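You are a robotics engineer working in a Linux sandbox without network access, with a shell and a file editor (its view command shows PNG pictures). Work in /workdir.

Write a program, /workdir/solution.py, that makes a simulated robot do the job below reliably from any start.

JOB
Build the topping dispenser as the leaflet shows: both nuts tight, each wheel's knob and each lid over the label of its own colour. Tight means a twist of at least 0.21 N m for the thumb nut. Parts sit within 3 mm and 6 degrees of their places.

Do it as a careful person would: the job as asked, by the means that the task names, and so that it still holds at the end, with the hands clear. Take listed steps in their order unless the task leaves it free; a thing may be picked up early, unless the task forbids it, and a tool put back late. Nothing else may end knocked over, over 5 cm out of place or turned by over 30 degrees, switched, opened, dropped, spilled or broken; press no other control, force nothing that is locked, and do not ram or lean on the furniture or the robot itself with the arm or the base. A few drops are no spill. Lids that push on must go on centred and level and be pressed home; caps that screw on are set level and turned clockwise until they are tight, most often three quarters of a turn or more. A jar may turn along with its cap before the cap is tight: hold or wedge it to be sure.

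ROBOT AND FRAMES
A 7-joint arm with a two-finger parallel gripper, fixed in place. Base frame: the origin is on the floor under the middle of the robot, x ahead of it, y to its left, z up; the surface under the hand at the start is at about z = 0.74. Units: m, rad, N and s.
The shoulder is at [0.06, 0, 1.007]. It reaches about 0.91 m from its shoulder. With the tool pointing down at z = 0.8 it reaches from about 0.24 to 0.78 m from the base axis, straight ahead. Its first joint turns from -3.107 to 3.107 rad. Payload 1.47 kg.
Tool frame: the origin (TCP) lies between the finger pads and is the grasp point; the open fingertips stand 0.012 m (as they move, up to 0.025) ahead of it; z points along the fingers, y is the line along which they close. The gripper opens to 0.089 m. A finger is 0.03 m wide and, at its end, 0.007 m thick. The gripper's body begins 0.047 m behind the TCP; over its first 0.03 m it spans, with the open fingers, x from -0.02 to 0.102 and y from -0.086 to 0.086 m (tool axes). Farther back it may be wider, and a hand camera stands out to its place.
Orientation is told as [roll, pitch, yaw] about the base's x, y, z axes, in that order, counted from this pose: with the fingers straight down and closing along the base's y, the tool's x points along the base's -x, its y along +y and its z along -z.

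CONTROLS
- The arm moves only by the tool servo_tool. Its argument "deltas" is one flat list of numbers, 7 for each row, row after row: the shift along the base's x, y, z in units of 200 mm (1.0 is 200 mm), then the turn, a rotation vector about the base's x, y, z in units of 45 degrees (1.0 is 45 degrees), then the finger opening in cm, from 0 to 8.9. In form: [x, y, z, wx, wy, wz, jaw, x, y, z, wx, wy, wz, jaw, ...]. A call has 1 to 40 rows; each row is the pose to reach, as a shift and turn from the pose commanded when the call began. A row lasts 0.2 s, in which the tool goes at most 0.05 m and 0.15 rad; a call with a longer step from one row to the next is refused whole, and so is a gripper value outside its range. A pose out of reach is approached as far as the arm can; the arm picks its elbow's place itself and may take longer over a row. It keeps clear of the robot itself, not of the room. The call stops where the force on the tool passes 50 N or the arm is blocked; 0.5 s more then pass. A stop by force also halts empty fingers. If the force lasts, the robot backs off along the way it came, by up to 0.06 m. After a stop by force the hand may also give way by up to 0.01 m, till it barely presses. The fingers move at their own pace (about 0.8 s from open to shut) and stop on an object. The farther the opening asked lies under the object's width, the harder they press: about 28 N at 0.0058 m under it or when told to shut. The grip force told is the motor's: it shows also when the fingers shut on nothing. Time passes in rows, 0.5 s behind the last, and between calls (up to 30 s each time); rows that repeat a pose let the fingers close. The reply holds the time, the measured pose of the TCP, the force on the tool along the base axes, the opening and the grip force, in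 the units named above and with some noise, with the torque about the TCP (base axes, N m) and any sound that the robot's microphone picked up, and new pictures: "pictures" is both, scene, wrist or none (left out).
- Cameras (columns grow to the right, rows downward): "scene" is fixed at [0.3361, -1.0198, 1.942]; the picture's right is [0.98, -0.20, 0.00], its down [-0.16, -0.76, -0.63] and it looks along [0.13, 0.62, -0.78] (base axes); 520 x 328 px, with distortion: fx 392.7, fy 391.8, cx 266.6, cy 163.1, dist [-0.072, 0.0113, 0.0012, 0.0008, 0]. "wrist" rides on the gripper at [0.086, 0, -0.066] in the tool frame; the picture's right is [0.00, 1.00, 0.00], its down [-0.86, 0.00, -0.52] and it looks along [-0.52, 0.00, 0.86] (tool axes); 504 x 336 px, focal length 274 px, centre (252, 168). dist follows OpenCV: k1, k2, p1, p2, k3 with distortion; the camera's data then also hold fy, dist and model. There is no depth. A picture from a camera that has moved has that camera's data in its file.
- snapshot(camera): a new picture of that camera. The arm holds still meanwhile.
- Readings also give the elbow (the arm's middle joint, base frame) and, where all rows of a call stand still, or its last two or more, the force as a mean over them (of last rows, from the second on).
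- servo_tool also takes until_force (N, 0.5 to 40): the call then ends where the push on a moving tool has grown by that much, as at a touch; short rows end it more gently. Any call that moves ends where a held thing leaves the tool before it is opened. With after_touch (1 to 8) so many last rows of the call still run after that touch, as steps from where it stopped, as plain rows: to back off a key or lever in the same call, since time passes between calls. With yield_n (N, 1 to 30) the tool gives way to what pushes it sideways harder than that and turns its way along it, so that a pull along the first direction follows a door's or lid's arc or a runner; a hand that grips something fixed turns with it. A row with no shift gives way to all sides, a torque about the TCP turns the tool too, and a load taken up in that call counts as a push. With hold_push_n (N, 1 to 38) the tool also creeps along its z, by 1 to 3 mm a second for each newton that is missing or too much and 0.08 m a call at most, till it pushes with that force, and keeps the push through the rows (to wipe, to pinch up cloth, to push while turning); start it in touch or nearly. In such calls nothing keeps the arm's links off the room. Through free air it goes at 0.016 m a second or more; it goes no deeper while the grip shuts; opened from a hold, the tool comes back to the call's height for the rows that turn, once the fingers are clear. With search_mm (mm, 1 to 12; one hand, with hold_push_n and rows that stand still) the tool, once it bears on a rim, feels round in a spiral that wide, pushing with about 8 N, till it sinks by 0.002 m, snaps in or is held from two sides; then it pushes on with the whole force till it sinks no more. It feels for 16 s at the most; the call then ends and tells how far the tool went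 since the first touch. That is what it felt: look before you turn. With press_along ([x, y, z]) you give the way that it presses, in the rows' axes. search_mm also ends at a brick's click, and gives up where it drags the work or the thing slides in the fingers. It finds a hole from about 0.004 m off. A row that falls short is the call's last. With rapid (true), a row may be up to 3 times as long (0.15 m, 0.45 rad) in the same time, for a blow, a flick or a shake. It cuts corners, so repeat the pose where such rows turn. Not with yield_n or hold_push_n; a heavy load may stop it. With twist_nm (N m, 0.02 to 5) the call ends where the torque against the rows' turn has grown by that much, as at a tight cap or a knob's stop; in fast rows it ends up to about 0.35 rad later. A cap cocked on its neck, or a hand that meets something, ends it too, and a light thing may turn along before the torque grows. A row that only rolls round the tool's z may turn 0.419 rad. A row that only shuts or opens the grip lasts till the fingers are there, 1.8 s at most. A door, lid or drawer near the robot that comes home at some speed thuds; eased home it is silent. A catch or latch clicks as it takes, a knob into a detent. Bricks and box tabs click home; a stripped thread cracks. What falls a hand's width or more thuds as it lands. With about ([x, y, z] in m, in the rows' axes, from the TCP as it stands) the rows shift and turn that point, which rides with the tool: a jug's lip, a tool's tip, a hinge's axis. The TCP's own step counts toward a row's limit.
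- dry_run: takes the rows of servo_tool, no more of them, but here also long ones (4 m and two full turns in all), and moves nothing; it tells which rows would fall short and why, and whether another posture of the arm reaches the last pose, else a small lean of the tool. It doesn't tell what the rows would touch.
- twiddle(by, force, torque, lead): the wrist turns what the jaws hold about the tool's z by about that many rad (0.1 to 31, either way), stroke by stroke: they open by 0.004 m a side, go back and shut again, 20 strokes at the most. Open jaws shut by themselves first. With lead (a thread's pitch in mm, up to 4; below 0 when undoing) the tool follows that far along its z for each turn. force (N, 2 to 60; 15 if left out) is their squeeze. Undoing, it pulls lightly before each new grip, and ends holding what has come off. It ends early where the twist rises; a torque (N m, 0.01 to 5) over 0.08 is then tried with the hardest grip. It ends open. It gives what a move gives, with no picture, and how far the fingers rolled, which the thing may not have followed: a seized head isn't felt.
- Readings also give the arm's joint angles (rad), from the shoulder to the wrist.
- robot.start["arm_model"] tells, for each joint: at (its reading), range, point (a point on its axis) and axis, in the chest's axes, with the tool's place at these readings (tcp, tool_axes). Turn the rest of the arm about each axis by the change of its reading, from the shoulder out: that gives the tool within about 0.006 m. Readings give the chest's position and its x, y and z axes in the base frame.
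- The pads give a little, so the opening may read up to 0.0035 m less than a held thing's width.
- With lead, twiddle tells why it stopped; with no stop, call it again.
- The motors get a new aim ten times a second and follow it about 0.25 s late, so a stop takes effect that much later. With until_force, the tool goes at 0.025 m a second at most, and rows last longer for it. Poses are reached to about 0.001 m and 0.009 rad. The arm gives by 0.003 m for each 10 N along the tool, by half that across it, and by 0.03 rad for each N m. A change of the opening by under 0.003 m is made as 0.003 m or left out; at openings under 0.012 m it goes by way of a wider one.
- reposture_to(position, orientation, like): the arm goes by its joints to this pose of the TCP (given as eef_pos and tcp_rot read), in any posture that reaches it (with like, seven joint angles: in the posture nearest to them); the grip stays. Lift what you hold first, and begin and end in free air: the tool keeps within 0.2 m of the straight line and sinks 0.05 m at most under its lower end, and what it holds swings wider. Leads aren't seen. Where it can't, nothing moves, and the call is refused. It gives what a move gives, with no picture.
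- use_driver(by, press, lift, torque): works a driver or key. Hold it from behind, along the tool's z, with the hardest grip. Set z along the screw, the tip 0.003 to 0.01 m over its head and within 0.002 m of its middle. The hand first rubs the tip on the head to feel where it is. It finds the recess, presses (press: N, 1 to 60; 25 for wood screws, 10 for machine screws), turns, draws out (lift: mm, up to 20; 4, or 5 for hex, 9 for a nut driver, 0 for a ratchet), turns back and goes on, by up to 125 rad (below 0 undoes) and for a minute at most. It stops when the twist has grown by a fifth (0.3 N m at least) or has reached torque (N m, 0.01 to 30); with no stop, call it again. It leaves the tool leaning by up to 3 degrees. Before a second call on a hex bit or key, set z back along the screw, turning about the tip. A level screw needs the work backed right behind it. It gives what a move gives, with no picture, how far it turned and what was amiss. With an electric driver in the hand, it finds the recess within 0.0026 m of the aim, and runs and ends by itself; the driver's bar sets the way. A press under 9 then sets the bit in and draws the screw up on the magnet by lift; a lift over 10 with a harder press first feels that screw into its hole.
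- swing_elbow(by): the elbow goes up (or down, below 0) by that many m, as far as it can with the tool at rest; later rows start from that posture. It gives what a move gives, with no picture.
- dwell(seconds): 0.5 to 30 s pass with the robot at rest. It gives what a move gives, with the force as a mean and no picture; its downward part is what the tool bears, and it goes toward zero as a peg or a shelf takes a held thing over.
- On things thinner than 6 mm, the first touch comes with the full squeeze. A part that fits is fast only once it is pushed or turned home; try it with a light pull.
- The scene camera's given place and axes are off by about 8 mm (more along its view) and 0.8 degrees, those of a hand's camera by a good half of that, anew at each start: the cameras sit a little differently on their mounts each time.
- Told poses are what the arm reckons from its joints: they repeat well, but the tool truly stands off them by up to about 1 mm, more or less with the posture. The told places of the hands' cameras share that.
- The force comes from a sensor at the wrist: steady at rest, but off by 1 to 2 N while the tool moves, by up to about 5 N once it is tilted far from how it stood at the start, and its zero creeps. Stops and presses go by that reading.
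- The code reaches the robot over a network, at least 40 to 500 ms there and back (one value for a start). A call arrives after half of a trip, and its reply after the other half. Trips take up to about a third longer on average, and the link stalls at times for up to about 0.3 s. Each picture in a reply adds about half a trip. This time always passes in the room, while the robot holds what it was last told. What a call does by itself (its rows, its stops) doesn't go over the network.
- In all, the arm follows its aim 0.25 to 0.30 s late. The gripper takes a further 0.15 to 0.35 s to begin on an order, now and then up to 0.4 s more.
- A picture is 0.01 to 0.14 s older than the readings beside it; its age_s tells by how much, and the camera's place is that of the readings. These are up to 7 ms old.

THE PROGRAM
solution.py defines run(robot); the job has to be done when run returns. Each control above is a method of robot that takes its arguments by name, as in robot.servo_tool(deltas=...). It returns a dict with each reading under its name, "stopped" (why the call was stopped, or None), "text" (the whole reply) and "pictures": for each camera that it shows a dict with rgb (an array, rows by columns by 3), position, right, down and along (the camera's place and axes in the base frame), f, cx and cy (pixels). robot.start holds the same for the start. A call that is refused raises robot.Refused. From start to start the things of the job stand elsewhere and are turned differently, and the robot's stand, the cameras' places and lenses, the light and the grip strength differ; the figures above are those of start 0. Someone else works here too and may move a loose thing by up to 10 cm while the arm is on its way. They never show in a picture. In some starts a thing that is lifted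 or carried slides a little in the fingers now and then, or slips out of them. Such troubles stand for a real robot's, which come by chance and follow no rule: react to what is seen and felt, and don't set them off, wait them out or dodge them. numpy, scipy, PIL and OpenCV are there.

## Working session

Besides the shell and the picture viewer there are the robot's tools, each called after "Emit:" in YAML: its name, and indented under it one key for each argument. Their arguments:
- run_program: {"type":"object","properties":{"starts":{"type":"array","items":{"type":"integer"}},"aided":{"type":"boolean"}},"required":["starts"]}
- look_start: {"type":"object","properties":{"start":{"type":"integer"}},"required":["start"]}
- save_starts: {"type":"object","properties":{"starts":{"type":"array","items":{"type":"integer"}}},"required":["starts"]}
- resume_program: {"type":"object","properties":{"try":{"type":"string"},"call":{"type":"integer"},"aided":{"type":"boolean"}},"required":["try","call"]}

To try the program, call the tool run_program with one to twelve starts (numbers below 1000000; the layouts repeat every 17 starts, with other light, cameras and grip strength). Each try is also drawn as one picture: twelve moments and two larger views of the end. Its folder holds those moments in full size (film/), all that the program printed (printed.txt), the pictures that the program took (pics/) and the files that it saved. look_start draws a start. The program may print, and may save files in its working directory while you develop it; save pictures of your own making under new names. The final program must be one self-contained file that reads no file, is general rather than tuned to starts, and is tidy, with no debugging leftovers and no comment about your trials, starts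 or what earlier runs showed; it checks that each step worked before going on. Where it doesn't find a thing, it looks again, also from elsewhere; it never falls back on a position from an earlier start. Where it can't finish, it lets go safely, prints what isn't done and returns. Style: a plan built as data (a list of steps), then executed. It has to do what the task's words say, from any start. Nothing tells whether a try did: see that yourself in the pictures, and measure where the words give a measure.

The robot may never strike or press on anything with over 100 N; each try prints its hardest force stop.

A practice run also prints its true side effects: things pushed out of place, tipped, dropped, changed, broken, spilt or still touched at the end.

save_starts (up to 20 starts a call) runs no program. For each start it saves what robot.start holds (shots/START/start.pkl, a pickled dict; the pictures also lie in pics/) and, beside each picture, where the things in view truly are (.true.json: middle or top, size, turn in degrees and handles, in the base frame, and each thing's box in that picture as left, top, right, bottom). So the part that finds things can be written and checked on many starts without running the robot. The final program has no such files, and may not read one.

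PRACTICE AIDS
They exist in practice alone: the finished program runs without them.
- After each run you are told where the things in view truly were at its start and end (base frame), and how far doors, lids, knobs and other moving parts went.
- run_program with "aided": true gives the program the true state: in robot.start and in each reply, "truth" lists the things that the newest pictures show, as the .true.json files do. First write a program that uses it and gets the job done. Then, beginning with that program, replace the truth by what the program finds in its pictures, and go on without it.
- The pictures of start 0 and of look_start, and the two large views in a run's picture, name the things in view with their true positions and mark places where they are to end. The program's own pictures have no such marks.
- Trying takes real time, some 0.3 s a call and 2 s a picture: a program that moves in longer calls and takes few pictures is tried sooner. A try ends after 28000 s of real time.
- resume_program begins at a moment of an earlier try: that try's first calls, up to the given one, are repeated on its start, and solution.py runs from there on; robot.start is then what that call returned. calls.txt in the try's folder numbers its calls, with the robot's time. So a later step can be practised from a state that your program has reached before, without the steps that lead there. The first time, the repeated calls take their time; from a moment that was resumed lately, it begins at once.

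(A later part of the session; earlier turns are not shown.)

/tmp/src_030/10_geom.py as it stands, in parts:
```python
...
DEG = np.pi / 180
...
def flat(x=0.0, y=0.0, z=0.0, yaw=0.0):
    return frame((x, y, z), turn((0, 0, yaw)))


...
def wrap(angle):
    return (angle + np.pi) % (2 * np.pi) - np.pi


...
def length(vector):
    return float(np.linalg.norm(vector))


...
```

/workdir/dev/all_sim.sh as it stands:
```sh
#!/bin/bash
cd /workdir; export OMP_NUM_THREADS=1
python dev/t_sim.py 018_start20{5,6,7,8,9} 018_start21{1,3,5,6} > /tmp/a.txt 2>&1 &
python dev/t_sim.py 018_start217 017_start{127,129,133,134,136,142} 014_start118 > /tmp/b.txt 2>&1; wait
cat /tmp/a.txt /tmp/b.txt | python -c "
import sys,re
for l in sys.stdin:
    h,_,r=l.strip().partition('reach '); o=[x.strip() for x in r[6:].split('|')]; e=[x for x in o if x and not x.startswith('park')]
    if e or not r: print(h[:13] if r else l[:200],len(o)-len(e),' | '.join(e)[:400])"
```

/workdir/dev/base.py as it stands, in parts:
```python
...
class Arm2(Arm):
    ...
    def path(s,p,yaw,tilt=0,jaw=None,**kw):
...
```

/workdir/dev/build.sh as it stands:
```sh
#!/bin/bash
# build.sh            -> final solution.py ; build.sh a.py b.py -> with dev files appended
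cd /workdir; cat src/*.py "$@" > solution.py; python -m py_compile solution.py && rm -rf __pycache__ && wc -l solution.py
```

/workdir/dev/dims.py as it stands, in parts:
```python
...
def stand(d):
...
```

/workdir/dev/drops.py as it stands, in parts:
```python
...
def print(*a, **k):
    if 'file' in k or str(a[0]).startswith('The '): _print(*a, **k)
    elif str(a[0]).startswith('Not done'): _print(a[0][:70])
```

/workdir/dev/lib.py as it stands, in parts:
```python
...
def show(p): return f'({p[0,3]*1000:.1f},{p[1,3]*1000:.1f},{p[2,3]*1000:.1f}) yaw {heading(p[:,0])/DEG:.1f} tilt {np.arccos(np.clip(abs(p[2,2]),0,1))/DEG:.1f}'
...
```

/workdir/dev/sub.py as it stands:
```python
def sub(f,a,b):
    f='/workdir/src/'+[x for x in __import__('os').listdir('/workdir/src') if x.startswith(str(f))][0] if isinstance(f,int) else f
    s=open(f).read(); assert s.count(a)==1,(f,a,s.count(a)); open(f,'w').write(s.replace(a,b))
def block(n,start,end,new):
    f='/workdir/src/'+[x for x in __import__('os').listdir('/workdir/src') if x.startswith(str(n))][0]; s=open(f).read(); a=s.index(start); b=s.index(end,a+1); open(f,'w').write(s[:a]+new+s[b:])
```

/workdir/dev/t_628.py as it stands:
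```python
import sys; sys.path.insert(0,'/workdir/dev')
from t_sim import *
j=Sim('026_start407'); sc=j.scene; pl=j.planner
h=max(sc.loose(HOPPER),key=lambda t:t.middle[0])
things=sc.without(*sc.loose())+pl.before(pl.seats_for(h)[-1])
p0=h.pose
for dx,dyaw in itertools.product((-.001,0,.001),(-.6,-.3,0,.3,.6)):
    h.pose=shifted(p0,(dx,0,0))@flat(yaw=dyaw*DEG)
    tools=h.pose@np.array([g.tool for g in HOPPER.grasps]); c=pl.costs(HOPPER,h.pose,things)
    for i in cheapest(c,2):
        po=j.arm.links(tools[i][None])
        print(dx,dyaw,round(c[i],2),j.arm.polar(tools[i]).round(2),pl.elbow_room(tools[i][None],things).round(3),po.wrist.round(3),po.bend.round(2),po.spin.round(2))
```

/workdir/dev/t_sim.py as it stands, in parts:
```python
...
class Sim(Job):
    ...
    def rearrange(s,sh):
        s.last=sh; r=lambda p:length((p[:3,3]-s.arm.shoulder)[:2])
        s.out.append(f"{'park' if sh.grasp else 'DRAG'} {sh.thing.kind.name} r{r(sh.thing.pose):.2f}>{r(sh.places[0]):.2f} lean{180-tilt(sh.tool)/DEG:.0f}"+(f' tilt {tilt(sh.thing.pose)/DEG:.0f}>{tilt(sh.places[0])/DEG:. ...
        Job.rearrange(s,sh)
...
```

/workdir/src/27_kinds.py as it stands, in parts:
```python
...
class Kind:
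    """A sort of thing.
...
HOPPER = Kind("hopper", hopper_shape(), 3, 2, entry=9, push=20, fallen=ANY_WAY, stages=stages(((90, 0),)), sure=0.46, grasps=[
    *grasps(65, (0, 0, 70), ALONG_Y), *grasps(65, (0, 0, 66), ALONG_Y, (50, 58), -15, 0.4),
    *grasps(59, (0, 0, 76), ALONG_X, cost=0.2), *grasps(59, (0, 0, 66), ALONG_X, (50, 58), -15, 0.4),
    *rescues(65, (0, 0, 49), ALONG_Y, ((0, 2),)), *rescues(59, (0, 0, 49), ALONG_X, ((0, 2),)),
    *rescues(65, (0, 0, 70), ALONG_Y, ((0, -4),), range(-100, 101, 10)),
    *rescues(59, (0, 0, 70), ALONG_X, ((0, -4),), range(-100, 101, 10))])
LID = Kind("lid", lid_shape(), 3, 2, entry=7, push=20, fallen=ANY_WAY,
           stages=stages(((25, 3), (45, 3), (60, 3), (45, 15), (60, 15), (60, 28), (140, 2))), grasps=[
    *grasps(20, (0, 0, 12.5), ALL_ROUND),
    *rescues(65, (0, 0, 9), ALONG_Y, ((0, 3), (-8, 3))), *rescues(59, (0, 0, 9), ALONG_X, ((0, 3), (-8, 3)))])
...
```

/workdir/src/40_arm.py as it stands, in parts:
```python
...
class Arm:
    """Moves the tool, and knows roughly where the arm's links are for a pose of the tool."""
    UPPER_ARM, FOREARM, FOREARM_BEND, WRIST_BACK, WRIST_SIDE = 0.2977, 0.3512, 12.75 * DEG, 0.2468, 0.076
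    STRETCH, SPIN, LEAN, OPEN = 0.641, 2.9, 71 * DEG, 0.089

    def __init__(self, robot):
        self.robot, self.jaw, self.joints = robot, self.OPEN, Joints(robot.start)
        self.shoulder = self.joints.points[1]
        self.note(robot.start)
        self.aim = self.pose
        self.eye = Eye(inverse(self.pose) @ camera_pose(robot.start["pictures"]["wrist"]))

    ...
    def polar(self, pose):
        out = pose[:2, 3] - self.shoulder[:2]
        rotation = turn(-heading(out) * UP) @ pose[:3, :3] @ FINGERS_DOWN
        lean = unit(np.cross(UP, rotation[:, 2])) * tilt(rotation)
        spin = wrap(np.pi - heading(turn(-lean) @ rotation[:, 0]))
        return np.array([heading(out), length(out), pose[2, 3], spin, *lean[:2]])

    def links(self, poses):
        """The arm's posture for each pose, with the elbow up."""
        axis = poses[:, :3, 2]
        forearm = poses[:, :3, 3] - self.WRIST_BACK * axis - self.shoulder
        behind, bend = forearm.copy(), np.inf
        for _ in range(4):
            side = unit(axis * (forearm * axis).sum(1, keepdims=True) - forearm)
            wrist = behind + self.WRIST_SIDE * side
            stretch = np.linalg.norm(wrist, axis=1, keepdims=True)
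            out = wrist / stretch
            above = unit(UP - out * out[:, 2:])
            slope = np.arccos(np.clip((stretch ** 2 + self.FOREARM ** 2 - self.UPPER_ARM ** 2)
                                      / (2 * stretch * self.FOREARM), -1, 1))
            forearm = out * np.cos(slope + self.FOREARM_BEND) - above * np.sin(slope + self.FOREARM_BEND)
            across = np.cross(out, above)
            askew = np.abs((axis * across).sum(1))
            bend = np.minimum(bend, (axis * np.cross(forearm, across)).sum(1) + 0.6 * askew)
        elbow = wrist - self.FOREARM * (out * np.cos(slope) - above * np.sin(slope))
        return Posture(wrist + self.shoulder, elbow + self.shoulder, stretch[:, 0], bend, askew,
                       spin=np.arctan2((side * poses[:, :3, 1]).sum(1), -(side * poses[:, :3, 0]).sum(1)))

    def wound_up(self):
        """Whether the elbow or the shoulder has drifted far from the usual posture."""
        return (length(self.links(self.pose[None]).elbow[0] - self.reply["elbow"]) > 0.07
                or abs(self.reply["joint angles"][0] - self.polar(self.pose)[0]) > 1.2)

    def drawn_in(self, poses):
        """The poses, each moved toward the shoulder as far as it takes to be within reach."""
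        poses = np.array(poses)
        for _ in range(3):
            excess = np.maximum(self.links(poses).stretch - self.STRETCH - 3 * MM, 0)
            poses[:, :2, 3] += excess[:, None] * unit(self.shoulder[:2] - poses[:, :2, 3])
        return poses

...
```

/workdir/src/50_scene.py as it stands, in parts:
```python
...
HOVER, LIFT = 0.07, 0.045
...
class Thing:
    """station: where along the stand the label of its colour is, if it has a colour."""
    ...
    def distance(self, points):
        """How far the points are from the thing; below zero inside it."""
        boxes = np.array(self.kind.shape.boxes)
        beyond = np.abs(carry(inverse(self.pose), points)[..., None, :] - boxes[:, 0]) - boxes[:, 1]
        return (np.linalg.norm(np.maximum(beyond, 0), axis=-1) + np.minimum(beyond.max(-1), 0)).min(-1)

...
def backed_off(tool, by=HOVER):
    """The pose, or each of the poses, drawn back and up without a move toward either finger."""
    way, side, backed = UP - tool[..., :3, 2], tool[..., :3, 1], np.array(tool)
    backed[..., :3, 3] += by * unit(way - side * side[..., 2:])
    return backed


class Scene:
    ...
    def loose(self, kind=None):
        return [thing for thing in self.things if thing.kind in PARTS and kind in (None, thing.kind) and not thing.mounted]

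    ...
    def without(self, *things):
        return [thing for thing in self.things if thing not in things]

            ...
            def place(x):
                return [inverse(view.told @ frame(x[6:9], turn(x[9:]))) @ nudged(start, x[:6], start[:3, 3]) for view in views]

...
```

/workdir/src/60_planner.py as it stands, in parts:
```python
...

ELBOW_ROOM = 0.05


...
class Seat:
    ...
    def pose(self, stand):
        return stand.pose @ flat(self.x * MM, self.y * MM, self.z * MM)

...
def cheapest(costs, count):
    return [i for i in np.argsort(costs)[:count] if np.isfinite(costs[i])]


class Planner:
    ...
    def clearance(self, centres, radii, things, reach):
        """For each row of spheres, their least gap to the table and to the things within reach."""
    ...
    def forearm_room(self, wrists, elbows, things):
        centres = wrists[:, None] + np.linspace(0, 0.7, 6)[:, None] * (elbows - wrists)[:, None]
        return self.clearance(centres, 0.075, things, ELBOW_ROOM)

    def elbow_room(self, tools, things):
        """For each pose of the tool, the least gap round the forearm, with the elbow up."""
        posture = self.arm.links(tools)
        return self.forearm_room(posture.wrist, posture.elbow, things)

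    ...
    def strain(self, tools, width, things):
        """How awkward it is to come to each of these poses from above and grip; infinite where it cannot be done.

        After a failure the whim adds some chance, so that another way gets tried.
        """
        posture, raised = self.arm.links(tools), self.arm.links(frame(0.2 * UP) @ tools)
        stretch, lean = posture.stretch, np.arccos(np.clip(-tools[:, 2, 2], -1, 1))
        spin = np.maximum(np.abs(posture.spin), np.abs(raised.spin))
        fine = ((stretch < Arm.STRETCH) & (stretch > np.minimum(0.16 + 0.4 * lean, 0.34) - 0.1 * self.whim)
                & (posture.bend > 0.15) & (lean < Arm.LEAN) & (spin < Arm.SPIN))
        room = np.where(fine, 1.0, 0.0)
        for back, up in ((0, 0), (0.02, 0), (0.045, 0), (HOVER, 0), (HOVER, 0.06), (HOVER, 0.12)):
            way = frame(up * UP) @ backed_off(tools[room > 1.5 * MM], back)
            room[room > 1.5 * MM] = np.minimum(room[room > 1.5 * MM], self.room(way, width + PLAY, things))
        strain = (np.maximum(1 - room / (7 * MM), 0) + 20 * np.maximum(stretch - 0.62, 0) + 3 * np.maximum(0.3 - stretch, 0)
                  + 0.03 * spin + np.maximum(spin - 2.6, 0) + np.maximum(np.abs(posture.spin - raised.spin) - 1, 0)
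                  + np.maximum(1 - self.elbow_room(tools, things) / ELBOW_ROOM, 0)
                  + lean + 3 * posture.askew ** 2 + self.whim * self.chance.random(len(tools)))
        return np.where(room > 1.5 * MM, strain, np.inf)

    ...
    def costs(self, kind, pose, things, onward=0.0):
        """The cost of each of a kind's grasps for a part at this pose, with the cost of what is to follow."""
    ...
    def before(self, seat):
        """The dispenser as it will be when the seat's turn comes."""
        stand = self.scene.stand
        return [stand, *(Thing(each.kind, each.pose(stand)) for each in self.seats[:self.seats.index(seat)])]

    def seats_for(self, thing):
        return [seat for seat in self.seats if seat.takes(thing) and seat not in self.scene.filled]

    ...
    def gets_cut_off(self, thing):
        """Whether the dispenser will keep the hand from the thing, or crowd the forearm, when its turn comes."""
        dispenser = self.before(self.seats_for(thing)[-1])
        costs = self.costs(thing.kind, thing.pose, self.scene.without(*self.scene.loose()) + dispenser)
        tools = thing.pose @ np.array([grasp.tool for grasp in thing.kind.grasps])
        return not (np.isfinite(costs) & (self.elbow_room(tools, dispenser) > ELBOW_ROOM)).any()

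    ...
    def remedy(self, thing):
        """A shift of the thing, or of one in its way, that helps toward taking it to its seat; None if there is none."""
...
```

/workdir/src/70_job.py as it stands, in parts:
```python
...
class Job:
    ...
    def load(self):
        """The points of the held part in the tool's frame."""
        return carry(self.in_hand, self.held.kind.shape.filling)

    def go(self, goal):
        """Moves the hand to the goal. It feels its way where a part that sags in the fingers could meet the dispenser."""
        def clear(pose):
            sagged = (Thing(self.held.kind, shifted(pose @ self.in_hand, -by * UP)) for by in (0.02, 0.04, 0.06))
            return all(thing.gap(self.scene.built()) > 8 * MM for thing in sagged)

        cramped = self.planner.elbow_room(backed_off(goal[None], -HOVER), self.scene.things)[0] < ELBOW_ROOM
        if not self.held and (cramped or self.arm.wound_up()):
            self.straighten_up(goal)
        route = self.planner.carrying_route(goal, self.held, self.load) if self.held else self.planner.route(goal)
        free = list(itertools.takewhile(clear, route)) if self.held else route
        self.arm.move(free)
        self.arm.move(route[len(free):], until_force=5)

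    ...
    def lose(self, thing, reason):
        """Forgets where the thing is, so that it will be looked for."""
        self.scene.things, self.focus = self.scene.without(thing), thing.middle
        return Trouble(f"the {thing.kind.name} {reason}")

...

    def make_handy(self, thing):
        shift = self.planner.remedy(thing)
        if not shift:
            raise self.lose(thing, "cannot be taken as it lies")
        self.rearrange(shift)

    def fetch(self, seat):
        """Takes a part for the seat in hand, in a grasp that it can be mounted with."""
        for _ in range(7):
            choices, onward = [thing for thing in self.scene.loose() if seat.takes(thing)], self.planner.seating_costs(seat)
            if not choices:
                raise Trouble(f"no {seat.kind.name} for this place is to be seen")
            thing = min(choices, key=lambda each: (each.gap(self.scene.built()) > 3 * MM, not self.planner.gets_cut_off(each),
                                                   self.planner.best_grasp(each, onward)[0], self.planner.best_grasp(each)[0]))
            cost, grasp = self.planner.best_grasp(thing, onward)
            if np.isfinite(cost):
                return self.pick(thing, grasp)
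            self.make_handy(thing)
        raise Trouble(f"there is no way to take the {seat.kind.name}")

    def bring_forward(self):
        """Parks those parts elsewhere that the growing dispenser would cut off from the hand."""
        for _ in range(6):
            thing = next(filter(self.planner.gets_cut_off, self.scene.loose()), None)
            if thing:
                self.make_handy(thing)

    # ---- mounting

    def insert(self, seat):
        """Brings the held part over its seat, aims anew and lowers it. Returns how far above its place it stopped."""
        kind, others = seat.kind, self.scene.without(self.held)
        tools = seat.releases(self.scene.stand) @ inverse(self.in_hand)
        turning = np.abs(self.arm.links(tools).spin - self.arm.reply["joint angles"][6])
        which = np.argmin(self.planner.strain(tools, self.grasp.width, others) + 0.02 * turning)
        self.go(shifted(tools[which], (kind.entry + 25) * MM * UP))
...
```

```bash
cd /workdir && python - <<'EOF'
import sys; sys.path.insert(0,'dev')
from sub import *
block(70,"    def make_handy(","    def fetch(",'')
sub(70,'''            self.make_handy(thing)
        raise''','''            shift = self.planner.remedy(thing)
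            if not shift:
                raise self.lose(thing, "cannot be taken as it lies")
            self.rearrange(shift)
        raise''')
block(70,'''        for _ in range(6):
            thing = next(filter(self.planner.gets_cut_off''',"    # ---- mounting",'''        for _ in range(6):
            cut_off = filter(self.planner.gets_cut_off, self.scene.loose())
            shift = next(filter(None, map(self.planner.remedy, cut_off)), None)
            if not shift:
                break
            self.rearrange(shift)

''')
EOF
cat > dev/t_dbg.py <<'EOF'
import sys; sys.path.insert(0,'/workdir/dev')
from t_sim import *
j=Sim(sys.argv[1]); sc=j.scene; pl=j.planner
print(show(sc.stand.pose))
for h in sc.loose(LID):
    disp=pl.before(pl.seats_for(h)[-1]); things=sc.without(*sc.loose())+disp
    tools=h.pose@np.array([g.tool for g in h.kind.grasps]); c=pl.costs(h.kind,h.pose,things); print(h.station,h.middle,pl.gets_cut_off(h))
    for i in cheapest(c,5):
        po=j.arm.links(tools[i][None])
        print('  ',round(c[i],2),j.arm.polar(tools[i]).round(2),pl.elbow_room(tools[i][None],disp).round(3),pl.elbow_room(backed_off(tools[i][None]),disp).round(3),po.wrist.round(3),po.bend.round(2),po.spin.round(2))
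EOF
python dev/t_dbg.py 017_start136; grep start136 /tmp/b.txt
```

```text
(501.3,-0.1,740.1) yaw -80.2 tilt 0.0
80 [0.413 0.345 0.753] False
   0.0 [ 0.77  0.49  0.78  0.05  0.   -0.  ] [0.209] [0.279] [[0.358 0.292 1.024]] [0.57] [0.05]
   0.01 [ 0.77  0.49  0.78 -0.21  0.   -0.  ] [0.209] [0.279] [[0.358 0.292 1.024]] [0.57] [-0.21]
   0.01 [ 0.77  0.49  0.78  0.31  0.   -0.  ] [0.209] [0.279] [[0.358 0.292 1.024]] [0.57] [0.31]
   0.01 [ 0.77  0.49  0.78 -0.48  0.   -0.  ] [0.209] [0.279] [[0.358 0.292 1.024]] [0.57] [-0.48]
   0.02 [ 0.77  0.49  0.78  0.57  0.   -0.  ] [0.209] [0.279] [[0.358 0.292 1.024]] [0.57] [0.57]
0 [0.717 0.436 0.753] False
   0.49 [ 0.58  0.78  0.78 -0.06  0.03 -0.49] [0.077] [0.106] [[0.561 0.33  0.964]] [0.44] [-0.11]
   0.53 [ 0.59  0.78  0.78  0.21 -0.1  -0.48] [0.083] [0.114] [[0.558 0.34  0.967]] [0.5] [0.4]
   0.58 [ 0.58  0.78  0.78 -0.32  0.15 -0.46] [0.069] [0.095] [[0.574 0.323 0.97 ]] [0.56] [-0.59]
   0.67 [ 0.59  0.78  0.78  0.47 -0.22 -0.44] [0.096] [0.133] [[0.557 0.361 0.975]] [0.66] [0.81]
   0.72 [ 0.59  0.78  0.78 -2.67 -0.22 -0.44] [0.096] [0.133] [[0.557 0.361 0.975]] [0.66] [-2.33]
-80 [0.638 0.061 0.753] True
   1.0 [0.1  0.58 0.78 0.54 0.13 0.22] [0.016] [0.291] [[0.625 0.033 1.037]] [0.99] [0.43]
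   1.1 [ 0.11  0.58  0.78 -0.76 -0.18  0.19] [0.013] [0.289] [[0.61  0.094 1.035]] [0.98] [-0.6]
   1.15 [ 0.11  0.58  0.78  2.38 -0.18  0.19] [0.013] [0.289] [[0.61  0.094 1.035]] [0.98] [2.54]
   1.16 [0.1  0.58 0.78 0.8  0.19 0.18] [0.011] [0.289] [[0.615 0.022 1.035]] [0.98] [0.63]
   1.16 [ 0.11  0.58  0.78  2.64 -0.13  0.23] [0.018] [0.291] [[0.621 0.085 1.037]] [0.98] [2.74]
017_start136 u3 cpu 32 move 470s reach 0.644 park lid r0.58>0.60 lean0 early | park paddle wheel r0.74>0.73 lean15 | park lid r0.79>0.62 lean28 | FORE 68 14/14 lean28 side2 dev85>77 None | FORE 98 1/10 lean28 side-0 dev84>84 lid
```

```bash
cd /workdir && python - <<'EOF'
import sys; sys.path.insert(0,'dev')
from sub import *
block(40,"    def wound_up(","    def drawn_in",'''    def wound_up(self, leeway):
        """Whether the elbow has drifted from the usual posture by more than the leeway, or the shoulder has by far."""
        return (length(self.links(self.pose[None]).elbow[0] - self.reply["elbow"]) > leeway
                or abs(self.reply["joint angles"][0] - self.polar(self.pose)[0]) > 1.2)

''')
sub(60,"ELBOW_ROOM = 0.05\n","ELBOW_ROOM, ELBOW_DRIFT = 0.05, 0.07\n")
sub(60,"self.clearance(centres, 0.075, things, ELBOW_ROOM)","self.clearance(centres, 0.075, things, ELBOW_ROOM + ELBOW_DRIFT)")
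sub(70,'''        cramped = self.planner.elbow_room(backed_off(goal[None], -HOVER), self.scene.things)[0] < ELBOW_ROOM
        if not self.held and (cramped or self.arm.wound_up()):
''','''        spare = self.planner.elbow_room(backed_off(goal[None], -HOVER), self.scene.things)[0] - ELBOW_ROOM
        if not self.held and self.arm.wound_up(min(spare, ELBOW_DRIFT)):
''')
EOF
grep -n wound_up src/*.py dev/*.py | grep -v "^src/40"; time dev/all_sim.sh; cat /tmp/a.txt /tmp/b.txt | awk '{n=gsub(/early/,""); m=gsub(/park/,""); print $1,$2,$4,n,m}' | tr '\n' ';'
```

```text
src/70_job.py:30:        if not self.held and self.arm.wound_up(min(spare, ELBOW_DRIFT)):
dev/t_elbow.py:9:        out.append((l['n'],length(P.elbow[0]-r['elbow']),q[0]-arm.polar(arm.pose)[0],q[2],q[4],P.spin[0]-q[6],r['elbow'][2],P.bend[0],q[5],P.stretch[0],arm.wound_up()))
018_start205  3 DRAG grate r0.80>0.70 lean20
017_start129  5 DRAG chute r0.82>0.77 lean30
017_start142  2 FORE 101 1/15 lean0 side-0 dev99>99 lid
018_start205 u3 31 1 3;018_start206 u2 29 0 2;018_start207 u5 30 1 3;018_start208 u8 28 2 3;018_start209 u3 25 1 2;018_start211 u6 33 2 4;018_start213 u5 30 0 4;018_start215 u6 27 0 4;018_start216 u6 22 0 3;018_start217 u4 30 1 2;017_start127 u4 26 0 1;017_start129 u3 36 2 5;017_start133 u3 34 2 5;017_start134 u7 24 0 1;017_start136 u4 30 1 3;017_start142 u4 25 1 2;014_start118 u5 22 1 2;
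real	4m19.121s
user	7m45.674s
sys	0m0.377s
```

```bash
cd /workdir && sed -n 392,440p runs/030_start628/calls.txt | awk '{printf "%s:%s:%s ", $1,$2,substr($4,1,4)}'; cat > solution.py <<'EOF'
def run(robot):
    print(robot.start["text"][:900])
EOF
```

```text
392:1417.3:serv 393:1418.5:serv 394:1420.6:serv 395:1421.9:serv 396:1427.6:serv 397:1430.0:serv 398:1431.1:serv 399:1433.1:serv 400:1434.3:serv 401:1436.4:serv 402:1437.7:serv 403:1440.5:serv 404:1442.4:serv 405:1445.3:serv 406:1448.4:repo 407:1452.7:serv 408:1454.4:serv 409:1456.3:serv 410:1458.8:repo 411:1463.9:serv 412:1465.7:serv 413:1466.9:serv 414:1468.8:serv 415:1470.0:serv 416:1472.1:serv 417:1473.3:serv 418:1475.2:serv 419:1476.5:serv 420:1482.0:serv 421:1484.4:serv 422:1485.6:serv 423:1488.4:serv 424:1489.6:serv 425:1492.4:serv 426:1493.5:serv 427:1495.7:serv 428:1496.9:serv 429:1499.3:serv 430:1502.4:repo 431:1506.7:serv 432:1508.5:serv 433:1510.3:serv 434:1513.0:repo 435:1518.2:serv 436:1520.0:serv 437:1521.2:serv 438:1523.1:serv 439:1524.3:serv 440:1527.1:serv 
```

Emit:
resume_program:
  try: "030_start628"
  call: 411

```text
start 628: the program ran to its end; ended at 1464 s after 0 calls; force stops 0; side effects: none; picture: runs/031_start628/film.png
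truly, at the start (base frame, m): dispenser stand middle [0.588, 0.048, 0.801], turned -96.0 degrees; crumb tray middle [0.604, -0.324, 0.748], turned -70.0 degrees; tray grate middle [0.737, -0.311, 0.749], turned -79.0 degrees; bridge plate middle [0.425, 0.008, 0.756], turned -83.0 degrees; chute middle [0.431, 0.489, 0.77], turned -150.0 degrees; purple paddle wheel middle [0.428, -0.272, 0.757], turned -50.0 degrees; hopper middle [0.632, 0.426, 0.789], turned -89.0 degrees; purple hopper lid middle [0.591, 0.297, 0.752], turned -84.0 degrees; chute middle [0.417, 0.376, 0.77], turned 147.0 degrees; orange paddle wheel middle [0.463, -0.355, 0.757], turned -88.0 degrees; hopper middle [0.691, 0.33, 0.789], turned 44.0 degrees; orange hopper lid middle [0.526, 0.491, 0.752], turned 146.0 degrees; chute middle [0.418, 0.282, 0.77], turned -100.0 degrees; green paddle wheel middle [0.446, -0.459, 0.757], turned 154.0 degrees; hopper middle [0.856, 0.333, 0.789], turned 113.0 degrees; green hopper lid middle [0.515, 0.387, 0.752], turned -88.0 degrees
truly, at the end (base frame, m): dispenser stand middle [0.587, 0.048, 0.801], turned -97.0 degrees; crumb tray middle [0.596, 0.047, 0.762], turned -97.0 degrees; tray grate middle [0.596, 0.047, 0.767], turned 83.0 degrees; bridge plate middle [0.596, 0.046, 0.844], turned -97.0 degrees; chute middle [0.587, -0.033, 0.856], turned 83.0 degrees; purple paddle wheel middle [0.596, 0.126, 0.872], turned -97.0 degrees; hopper middle [0.596, 0.046, 0.927], turned -96.0 degrees; purple hopper lid middle [0.591, 0.297, 0.752], turned -84.0 degrees; chute middle [0.606, 0.125, 0.856], turned 83.0 degrees; orange paddle wheel middle [0.587, 0.047, 0.872], turned -96.0 degrees; hopper middle [0.605, 0.125, 0.927], turned 83.0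 degrees; orange hopper lid middle [0.526, 0.491, 0.752], turned 146.0 degrees; chute middle [0.596, 0.046, 0.856], turned -96.0 degrees; green paddle wheel middle [0.578, -0.033, 0.872], turned -97.0 degrees; hopper middle [0.856, 0.333, 0.789], turned 113.0 degrees; green hopper lid middle [0.515, 0.387, 0.752], turned -88.0 degrees
time_s: 1463.9
eef_pos: [0.4548, 0.4384, 1.0503]
tcp_rot: [0.072, 0.211, -0.712]
contact_force: [0.7, -0.4, -0.7]
torque: [0.06, 0.11, 0.02]
opening: 0.068
gripper_force: 0.1
joint angles: [0.452, 0.368, 0.391, 1.384, 0.079, 1.353, -1.621]
elbow: [0.1871, 0.0842, 1.2631]
joints allow a turn about the tool's z of: [4.887, -1.571]
chest position: [0.0, -0.0002, 1.0069]
chest axes: [[1.0, 0.0, 0.0], [0.0, 1.0, 0.0], [0.0, 0.0, 1.0]]
hardest press of base, trunk or arm so far: 56 N
stops so far: 3
```

Emit:
resume_program:
  try: "030_start628"
  call: 407

```text
start 628: the program ran to its end; ended at 1453 s after 0 calls; force stops 0; side effects: topper hopper1 is still touched; picture: runs/032_start628/film.png
truly, at the start (base frame, m): dispenser stand middle [0.588, 0.048, 0.801], turned -96.0 degrees; crumb tray middle [0.604, -0.324, 0.748], turned -70.0 degrees; tray grate middle [0.737, -0.311, 0.749], turned -79.0 degrees; bridge plate middle [0.425, 0.008, 0.756], turned -83.0 degrees; chute middle [0.431, 0.489, 0.77], turned -150.0 degrees; purple paddle wheel middle [0.428, -0.272, 0.757], turned -50.0 degrees; hopper middle [0.632, 0.426, 0.789], turned -89.0 degrees; purple hopper lid middle [0.591, 0.297, 0.752], turned -84.0 degrees; chute middle [0.417, 0.376, 0.77], turned 147.0 degrees; orange paddle wheel middle [0.463, -0.355, 0.757], turned -88.0 degrees; hopper middle [0.691, 0.33, 0.789], turned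 44.0 degrees; orange hopper lid middle [0.526, 0.491, 0.752], turned 146.0 degrees; chute middle [0.418, 0.282, 0.77], turned -100.0 degrees; green paddle wheel middle [0.446, -0.459, 0.757], turned 154.0 degrees; hopper middle [0.856, 0.333, 0.789], turned 113.0 degrees; green hopper lid middle [0.515, 0.387, 0.752], turned -88.0 degrees
truly, at the end (base frame, m): dispenser stand middle [0.587, 0.048, 0.801], turned -97.0 degrees; crumb tray middle [0.596, 0.047, 0.762], turned -97.0 degrees; tray grate middle [0.596, 0.047, 0.767], turned 83.0 degrees; bridge plate middle [0.596, 0.046, 0.844], turned -97.0 degrees; chute middle [0.587, -0.033, 0.856], turned 83.0 degrees; purple paddle wheel middle [0.597, 0.126, 0.872], turned -97.0 degrees; hopper middle [0.596, 0.046, 0.927], turned -96.0 degrees; chute middle [0.606, 0.126, 0.856], turned 83.0 degrees; orange paddle wheel middle [0.587, 0.047, 0.872], turned -96.0 degrees; hopper middle [0.607, 0.127, 0.928], turned 83.0 degrees; orange hopper lid middle [0.526, 0.491, 0.752], turned 146.0 degrees; chute middle [0.596, 0.046, 0.856], turned -96.0 degrees; green paddle wheel middle [0.578, -0.033, 0.872], turned -97.0 degrees; hopper middle [0.856, 0.333, 0.789], turned 113.0 degrees; green hopper lid middle [0.515, 0.387, 0.752], turned -88.0 degrees; thumb nut middle [0.578, -0.1, 0.856], turned 144.0 degrees
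time_s: 1452.7
eef_pos: [0.81, 0.3173, 0.9222]
tcp_rot: [0.009, 0.918, -2.714]
contact_force: [0.7, 0.4, -0.4]
torque: [-0.03, 0.02, 0.0]
opening: 0.068
gripper_force: 0.1
joint angles: [0.372, 0.848, 0.037, 1.386, -0.03, -0.01, -0.012]
elbow: [0.2971, 0.0942, 1.1611]
joints allow a turn about the tool's z of: [3.84, -3.84]
the forearm leant on something, up to 42 N
chest position: [-0.0001, -0.0002, 1.0069]
chest axes: [[1.0, 0.0, 0.0001], [0.0, 1.0, 0.0], [-0.0001, 0.0, 1.0]]
hardest press of base, trunk or arm so far: 56 N
stops so far: 3
stopped in row 14: the arm was blocked (forearm on something outside); the commanded pose is now the measured one
```

```bash
cd /workdir && cat > dev/t_dbg.py <<'EOF'
import sys; sys.path.insert(0,'/workdir/dev')
from t_sim import *
j=Sim('026_start407'); q=np.array([0.372, 0.848, 0.037, 1.386, -0.03, -0.01, -0.012])
T,P,A=j.arm.joints.place(q); print(T[:3,3]); print(P); print(A)
h=Thing(HOPPER,flat(.607,.127,.879,83*DEG))
for f in np.linspace(-.2,1,13):
    p=P[5]+f*(P[3]-P[5]); i=np.linalg.norm(h.points-p,axis=1).argmin(); print(round(f,1),p,h.distance(p[None]).round(3))
po=j.arm.links(T[None]); print(po)
EOF
python dev/t_dbg.py
```

```text
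[0.809 0.319 0.922]
[[ 0.06  -0.     1.007]
 [ 0.06  -0.     1.007]
 [ 0.265  0.08   1.201]
 [ 0.296  0.094  1.161]
 [ 0.588  0.221  1.012]
 [ 0.588  0.221  1.012]
 [ 0.7    0.271  1.013]]
[[ 0.     0.     1.   ]
 [-0.364  0.932  0.   ]
 [ 0.699  0.273  0.661]
 [-0.386  0.922  0.028]
 [ 0.72   0.32  -0.615]
 [-0.403  0.915  0.004]
 [ 0.726  0.323 -0.607]]
-0.2 [0.646 0.246 0.982] [0.094]
-0.1 [0.617 0.233 0.997] [0.08]
-0.0 [0.588 0.221 1.012] [0.07]
0.1 [0.559 0.208 1.027] [0.072]
0.2 [0.529 0.195 1.042] [0.088]
0.3 [0.5   0.183 1.057] [0.114]
0.4 [0.471 0.17  1.072] [0.143]
0.5 [0.442 0.157 1.087] [0.174]
0.6 [0.413 0.145 1.102] [0.205]
0.7 [0.384 0.132 1.117] [0.235]
0.8 [0.355 0.119 1.131] [0.267]
0.9 [0.325 0.107 1.146] [0.298]
1.0 [0.296 0.094 1.161] [0.331]
Posture(wrist=array([[0.61 , 0.311, 1.087]]), elbow=array([[0.305, 0.138, 1.104]]), stretch=array([0.637]), bend=array([-0.002]), askew=array([0.076]), spin=array([-1.819]))
```

View /workdir/runs/032_start628/film.png

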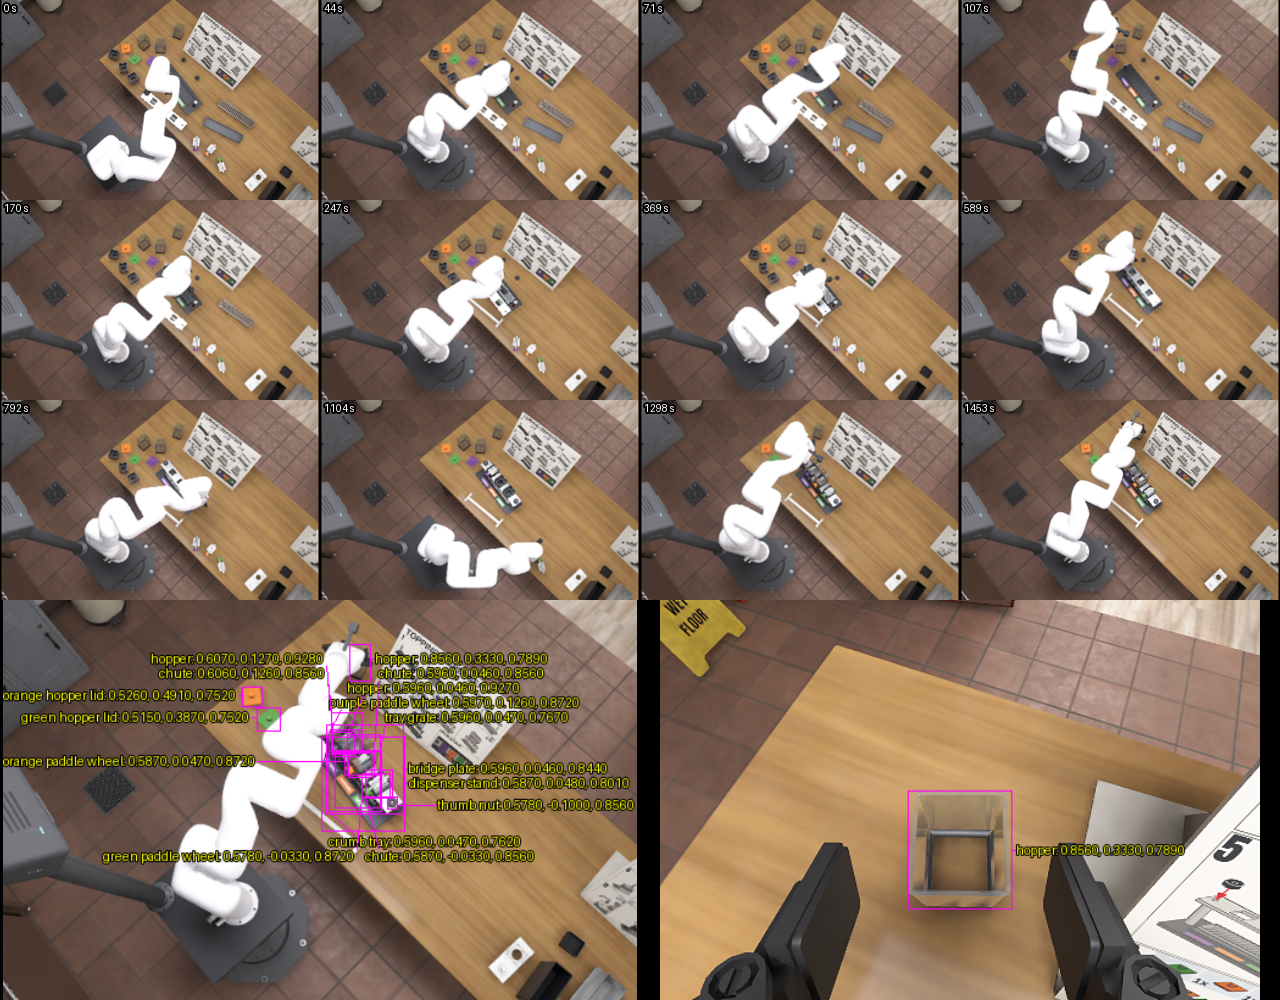

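```bash
cd /workdir && cat > dev/t_wrist.py <<'EOF'
import sys; sys.path.insert(0,'/workdir/dev')
from t_sim import *
import os
if not os.path.exists('/tmp/q.npy'):
    Q=[]
    for d in sorted(glob.glob('runs/02[2-9]_*/log.pkl')+glob.glob('runs/01[789]_*/log.pkl')):
        Q+=[l['reply']['joint angles'] for l in pickle.load(open(d,'rb')) if 'reply' in l and 'joint angles' in l['reply']]
    np.save('/tmp/q.npy',np.array(Q+[[0.372, 0.848, 0.037, 1.386, -0.03, -0.01, -0.012]]))
Q=np.load('/tmp/q.npy'); Q=Q[Q[:,5]<.6]; j=Sim('026_start407')
R=[j.arm.joints.place(q) for q in Q]; T=np.array([r[0] for r in R]); W=np.array([r[1][5] for r in R]); po=j.arm.links(T); e=np.linalg.norm(po.wrist-W,axis=1); s=np.abs(wrap(po.spin-Q[:,6]))
for a,b in ((-2,-.2),(-.2,0),(0,.15),(.15,.3),(.3,.6)):
    m=(Q[:,5]>=a)&(Q[:,5]<b)
    if m.any(): print(a,b,m.sum(),'wrist',np.percentile(e[m],(50,90,100)),'spin',np.percentile(s[m],(50,90,100)))
EOF
python dev/t_wrist.py; python - <<'EOF'
import sys; sys.path.insert(0,'dev')
from sub import *
sub(40,"behind, bend = forearm.copy(), np.inf","behind, under = forearm.copy(), 0")
sub(40,"keepdims=True) - forearm)","keepdims=True) - forearm + under)")
sub(40,'''            bend = np.minimum(bend, (axis * np.cross(forearm, across)).sum(1) + 0.6 * askew)
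''','''            bend = (axis * np.cross(forearm, across)).sum(1) + 0.6 * askew
            under = np.maximum(self.BEND - bend, 0)[:, None] * np.cross(axis, across)
''')
sub(40,'''"""The arm's posture for each pose, with the elbow up."""''','''"""The arm's posture for each pose, with the elbow up; the wrist stays under a hand that points along the forearm."""''')
sub(40,"STRETCH, SPIN, LEAN, OPEN = 0.641, 2.9, 71 * DEG, 0.089","STRETCH, BEND, SPIN, LEAN, OPEN = 0.641, 0.15, 2.9, 71 * DEG, 0.089")
sub(60,"(posture.bend > 0.15)","(posture.bend > Arm.BEND)")
EOF
python dev/t_wrist.py; python dev/t_628.py
```

```text
-2 -0.2 4 wrist [0.086 0.089 0.09 ] spin [1.197 1.249 1.268]
-0.2 0 40 wrist [0.077 0.126 0.142] spin [1.063 1.951 2.405]
0 0.15 55 wrist [0.068 0.106 0.111] spin [0.921 1.554 1.633]
0.15 0.3 113 wrist [0.027 0.063 0.102] spin [0.353 0.856 1.476]
0.3 0.6 972 wrist [0.005 0.016 0.107] spin [0.064 0.214 1.564]
-2 -0.2 4 wrist [0.048 0.081 0.081] spin [0.667 1.122 1.122]
-0.2 0 40 wrist [0.058 0.078 0.121] spin [0.789 1.073 1.844]
0 0.15 55 wrist [0.06  0.093 0.111] spin [0.813 1.326 1.633]
0.15 0.3 113 wrist [0.023 0.063 0.102] spin [0.305 0.849 1.476]
0.3 0.6 972 wrist [0.005 0.016 0.107] spin [0.064 0.214 1.564]
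```

```bash
cd /workdir
dev/all_sim.sh; dev/build.sh dev/wrap.py dev/trace.py; export OMP_NUM_THREADS=1; (timeout 1500 python dev/t_fall.py 0 104 > /tmp/fall_after.txt 2>&1 &); python -c "
print([(n,n%17) for n in range(700,718)])"
```

```text
018_start205  3 DRAG grate r0.80>0.70 lean20
017_start129  5 DRAG chute r0.82>0.77 lean30
017_start142  2 FORE 101 1/15 lean0 side-0 dev99>99 lid
2268 solution.py
[(700, 3), (701, 4), (702, 5), (703, 6), (704, 7), (705, 8), (706, 9), (707, 10), (708, 11), (709, 12), (710, 13), (711, 14), (712, 15), (713, 16), (714, 0), (715, 1), (716, 2), (717, 3)]
```

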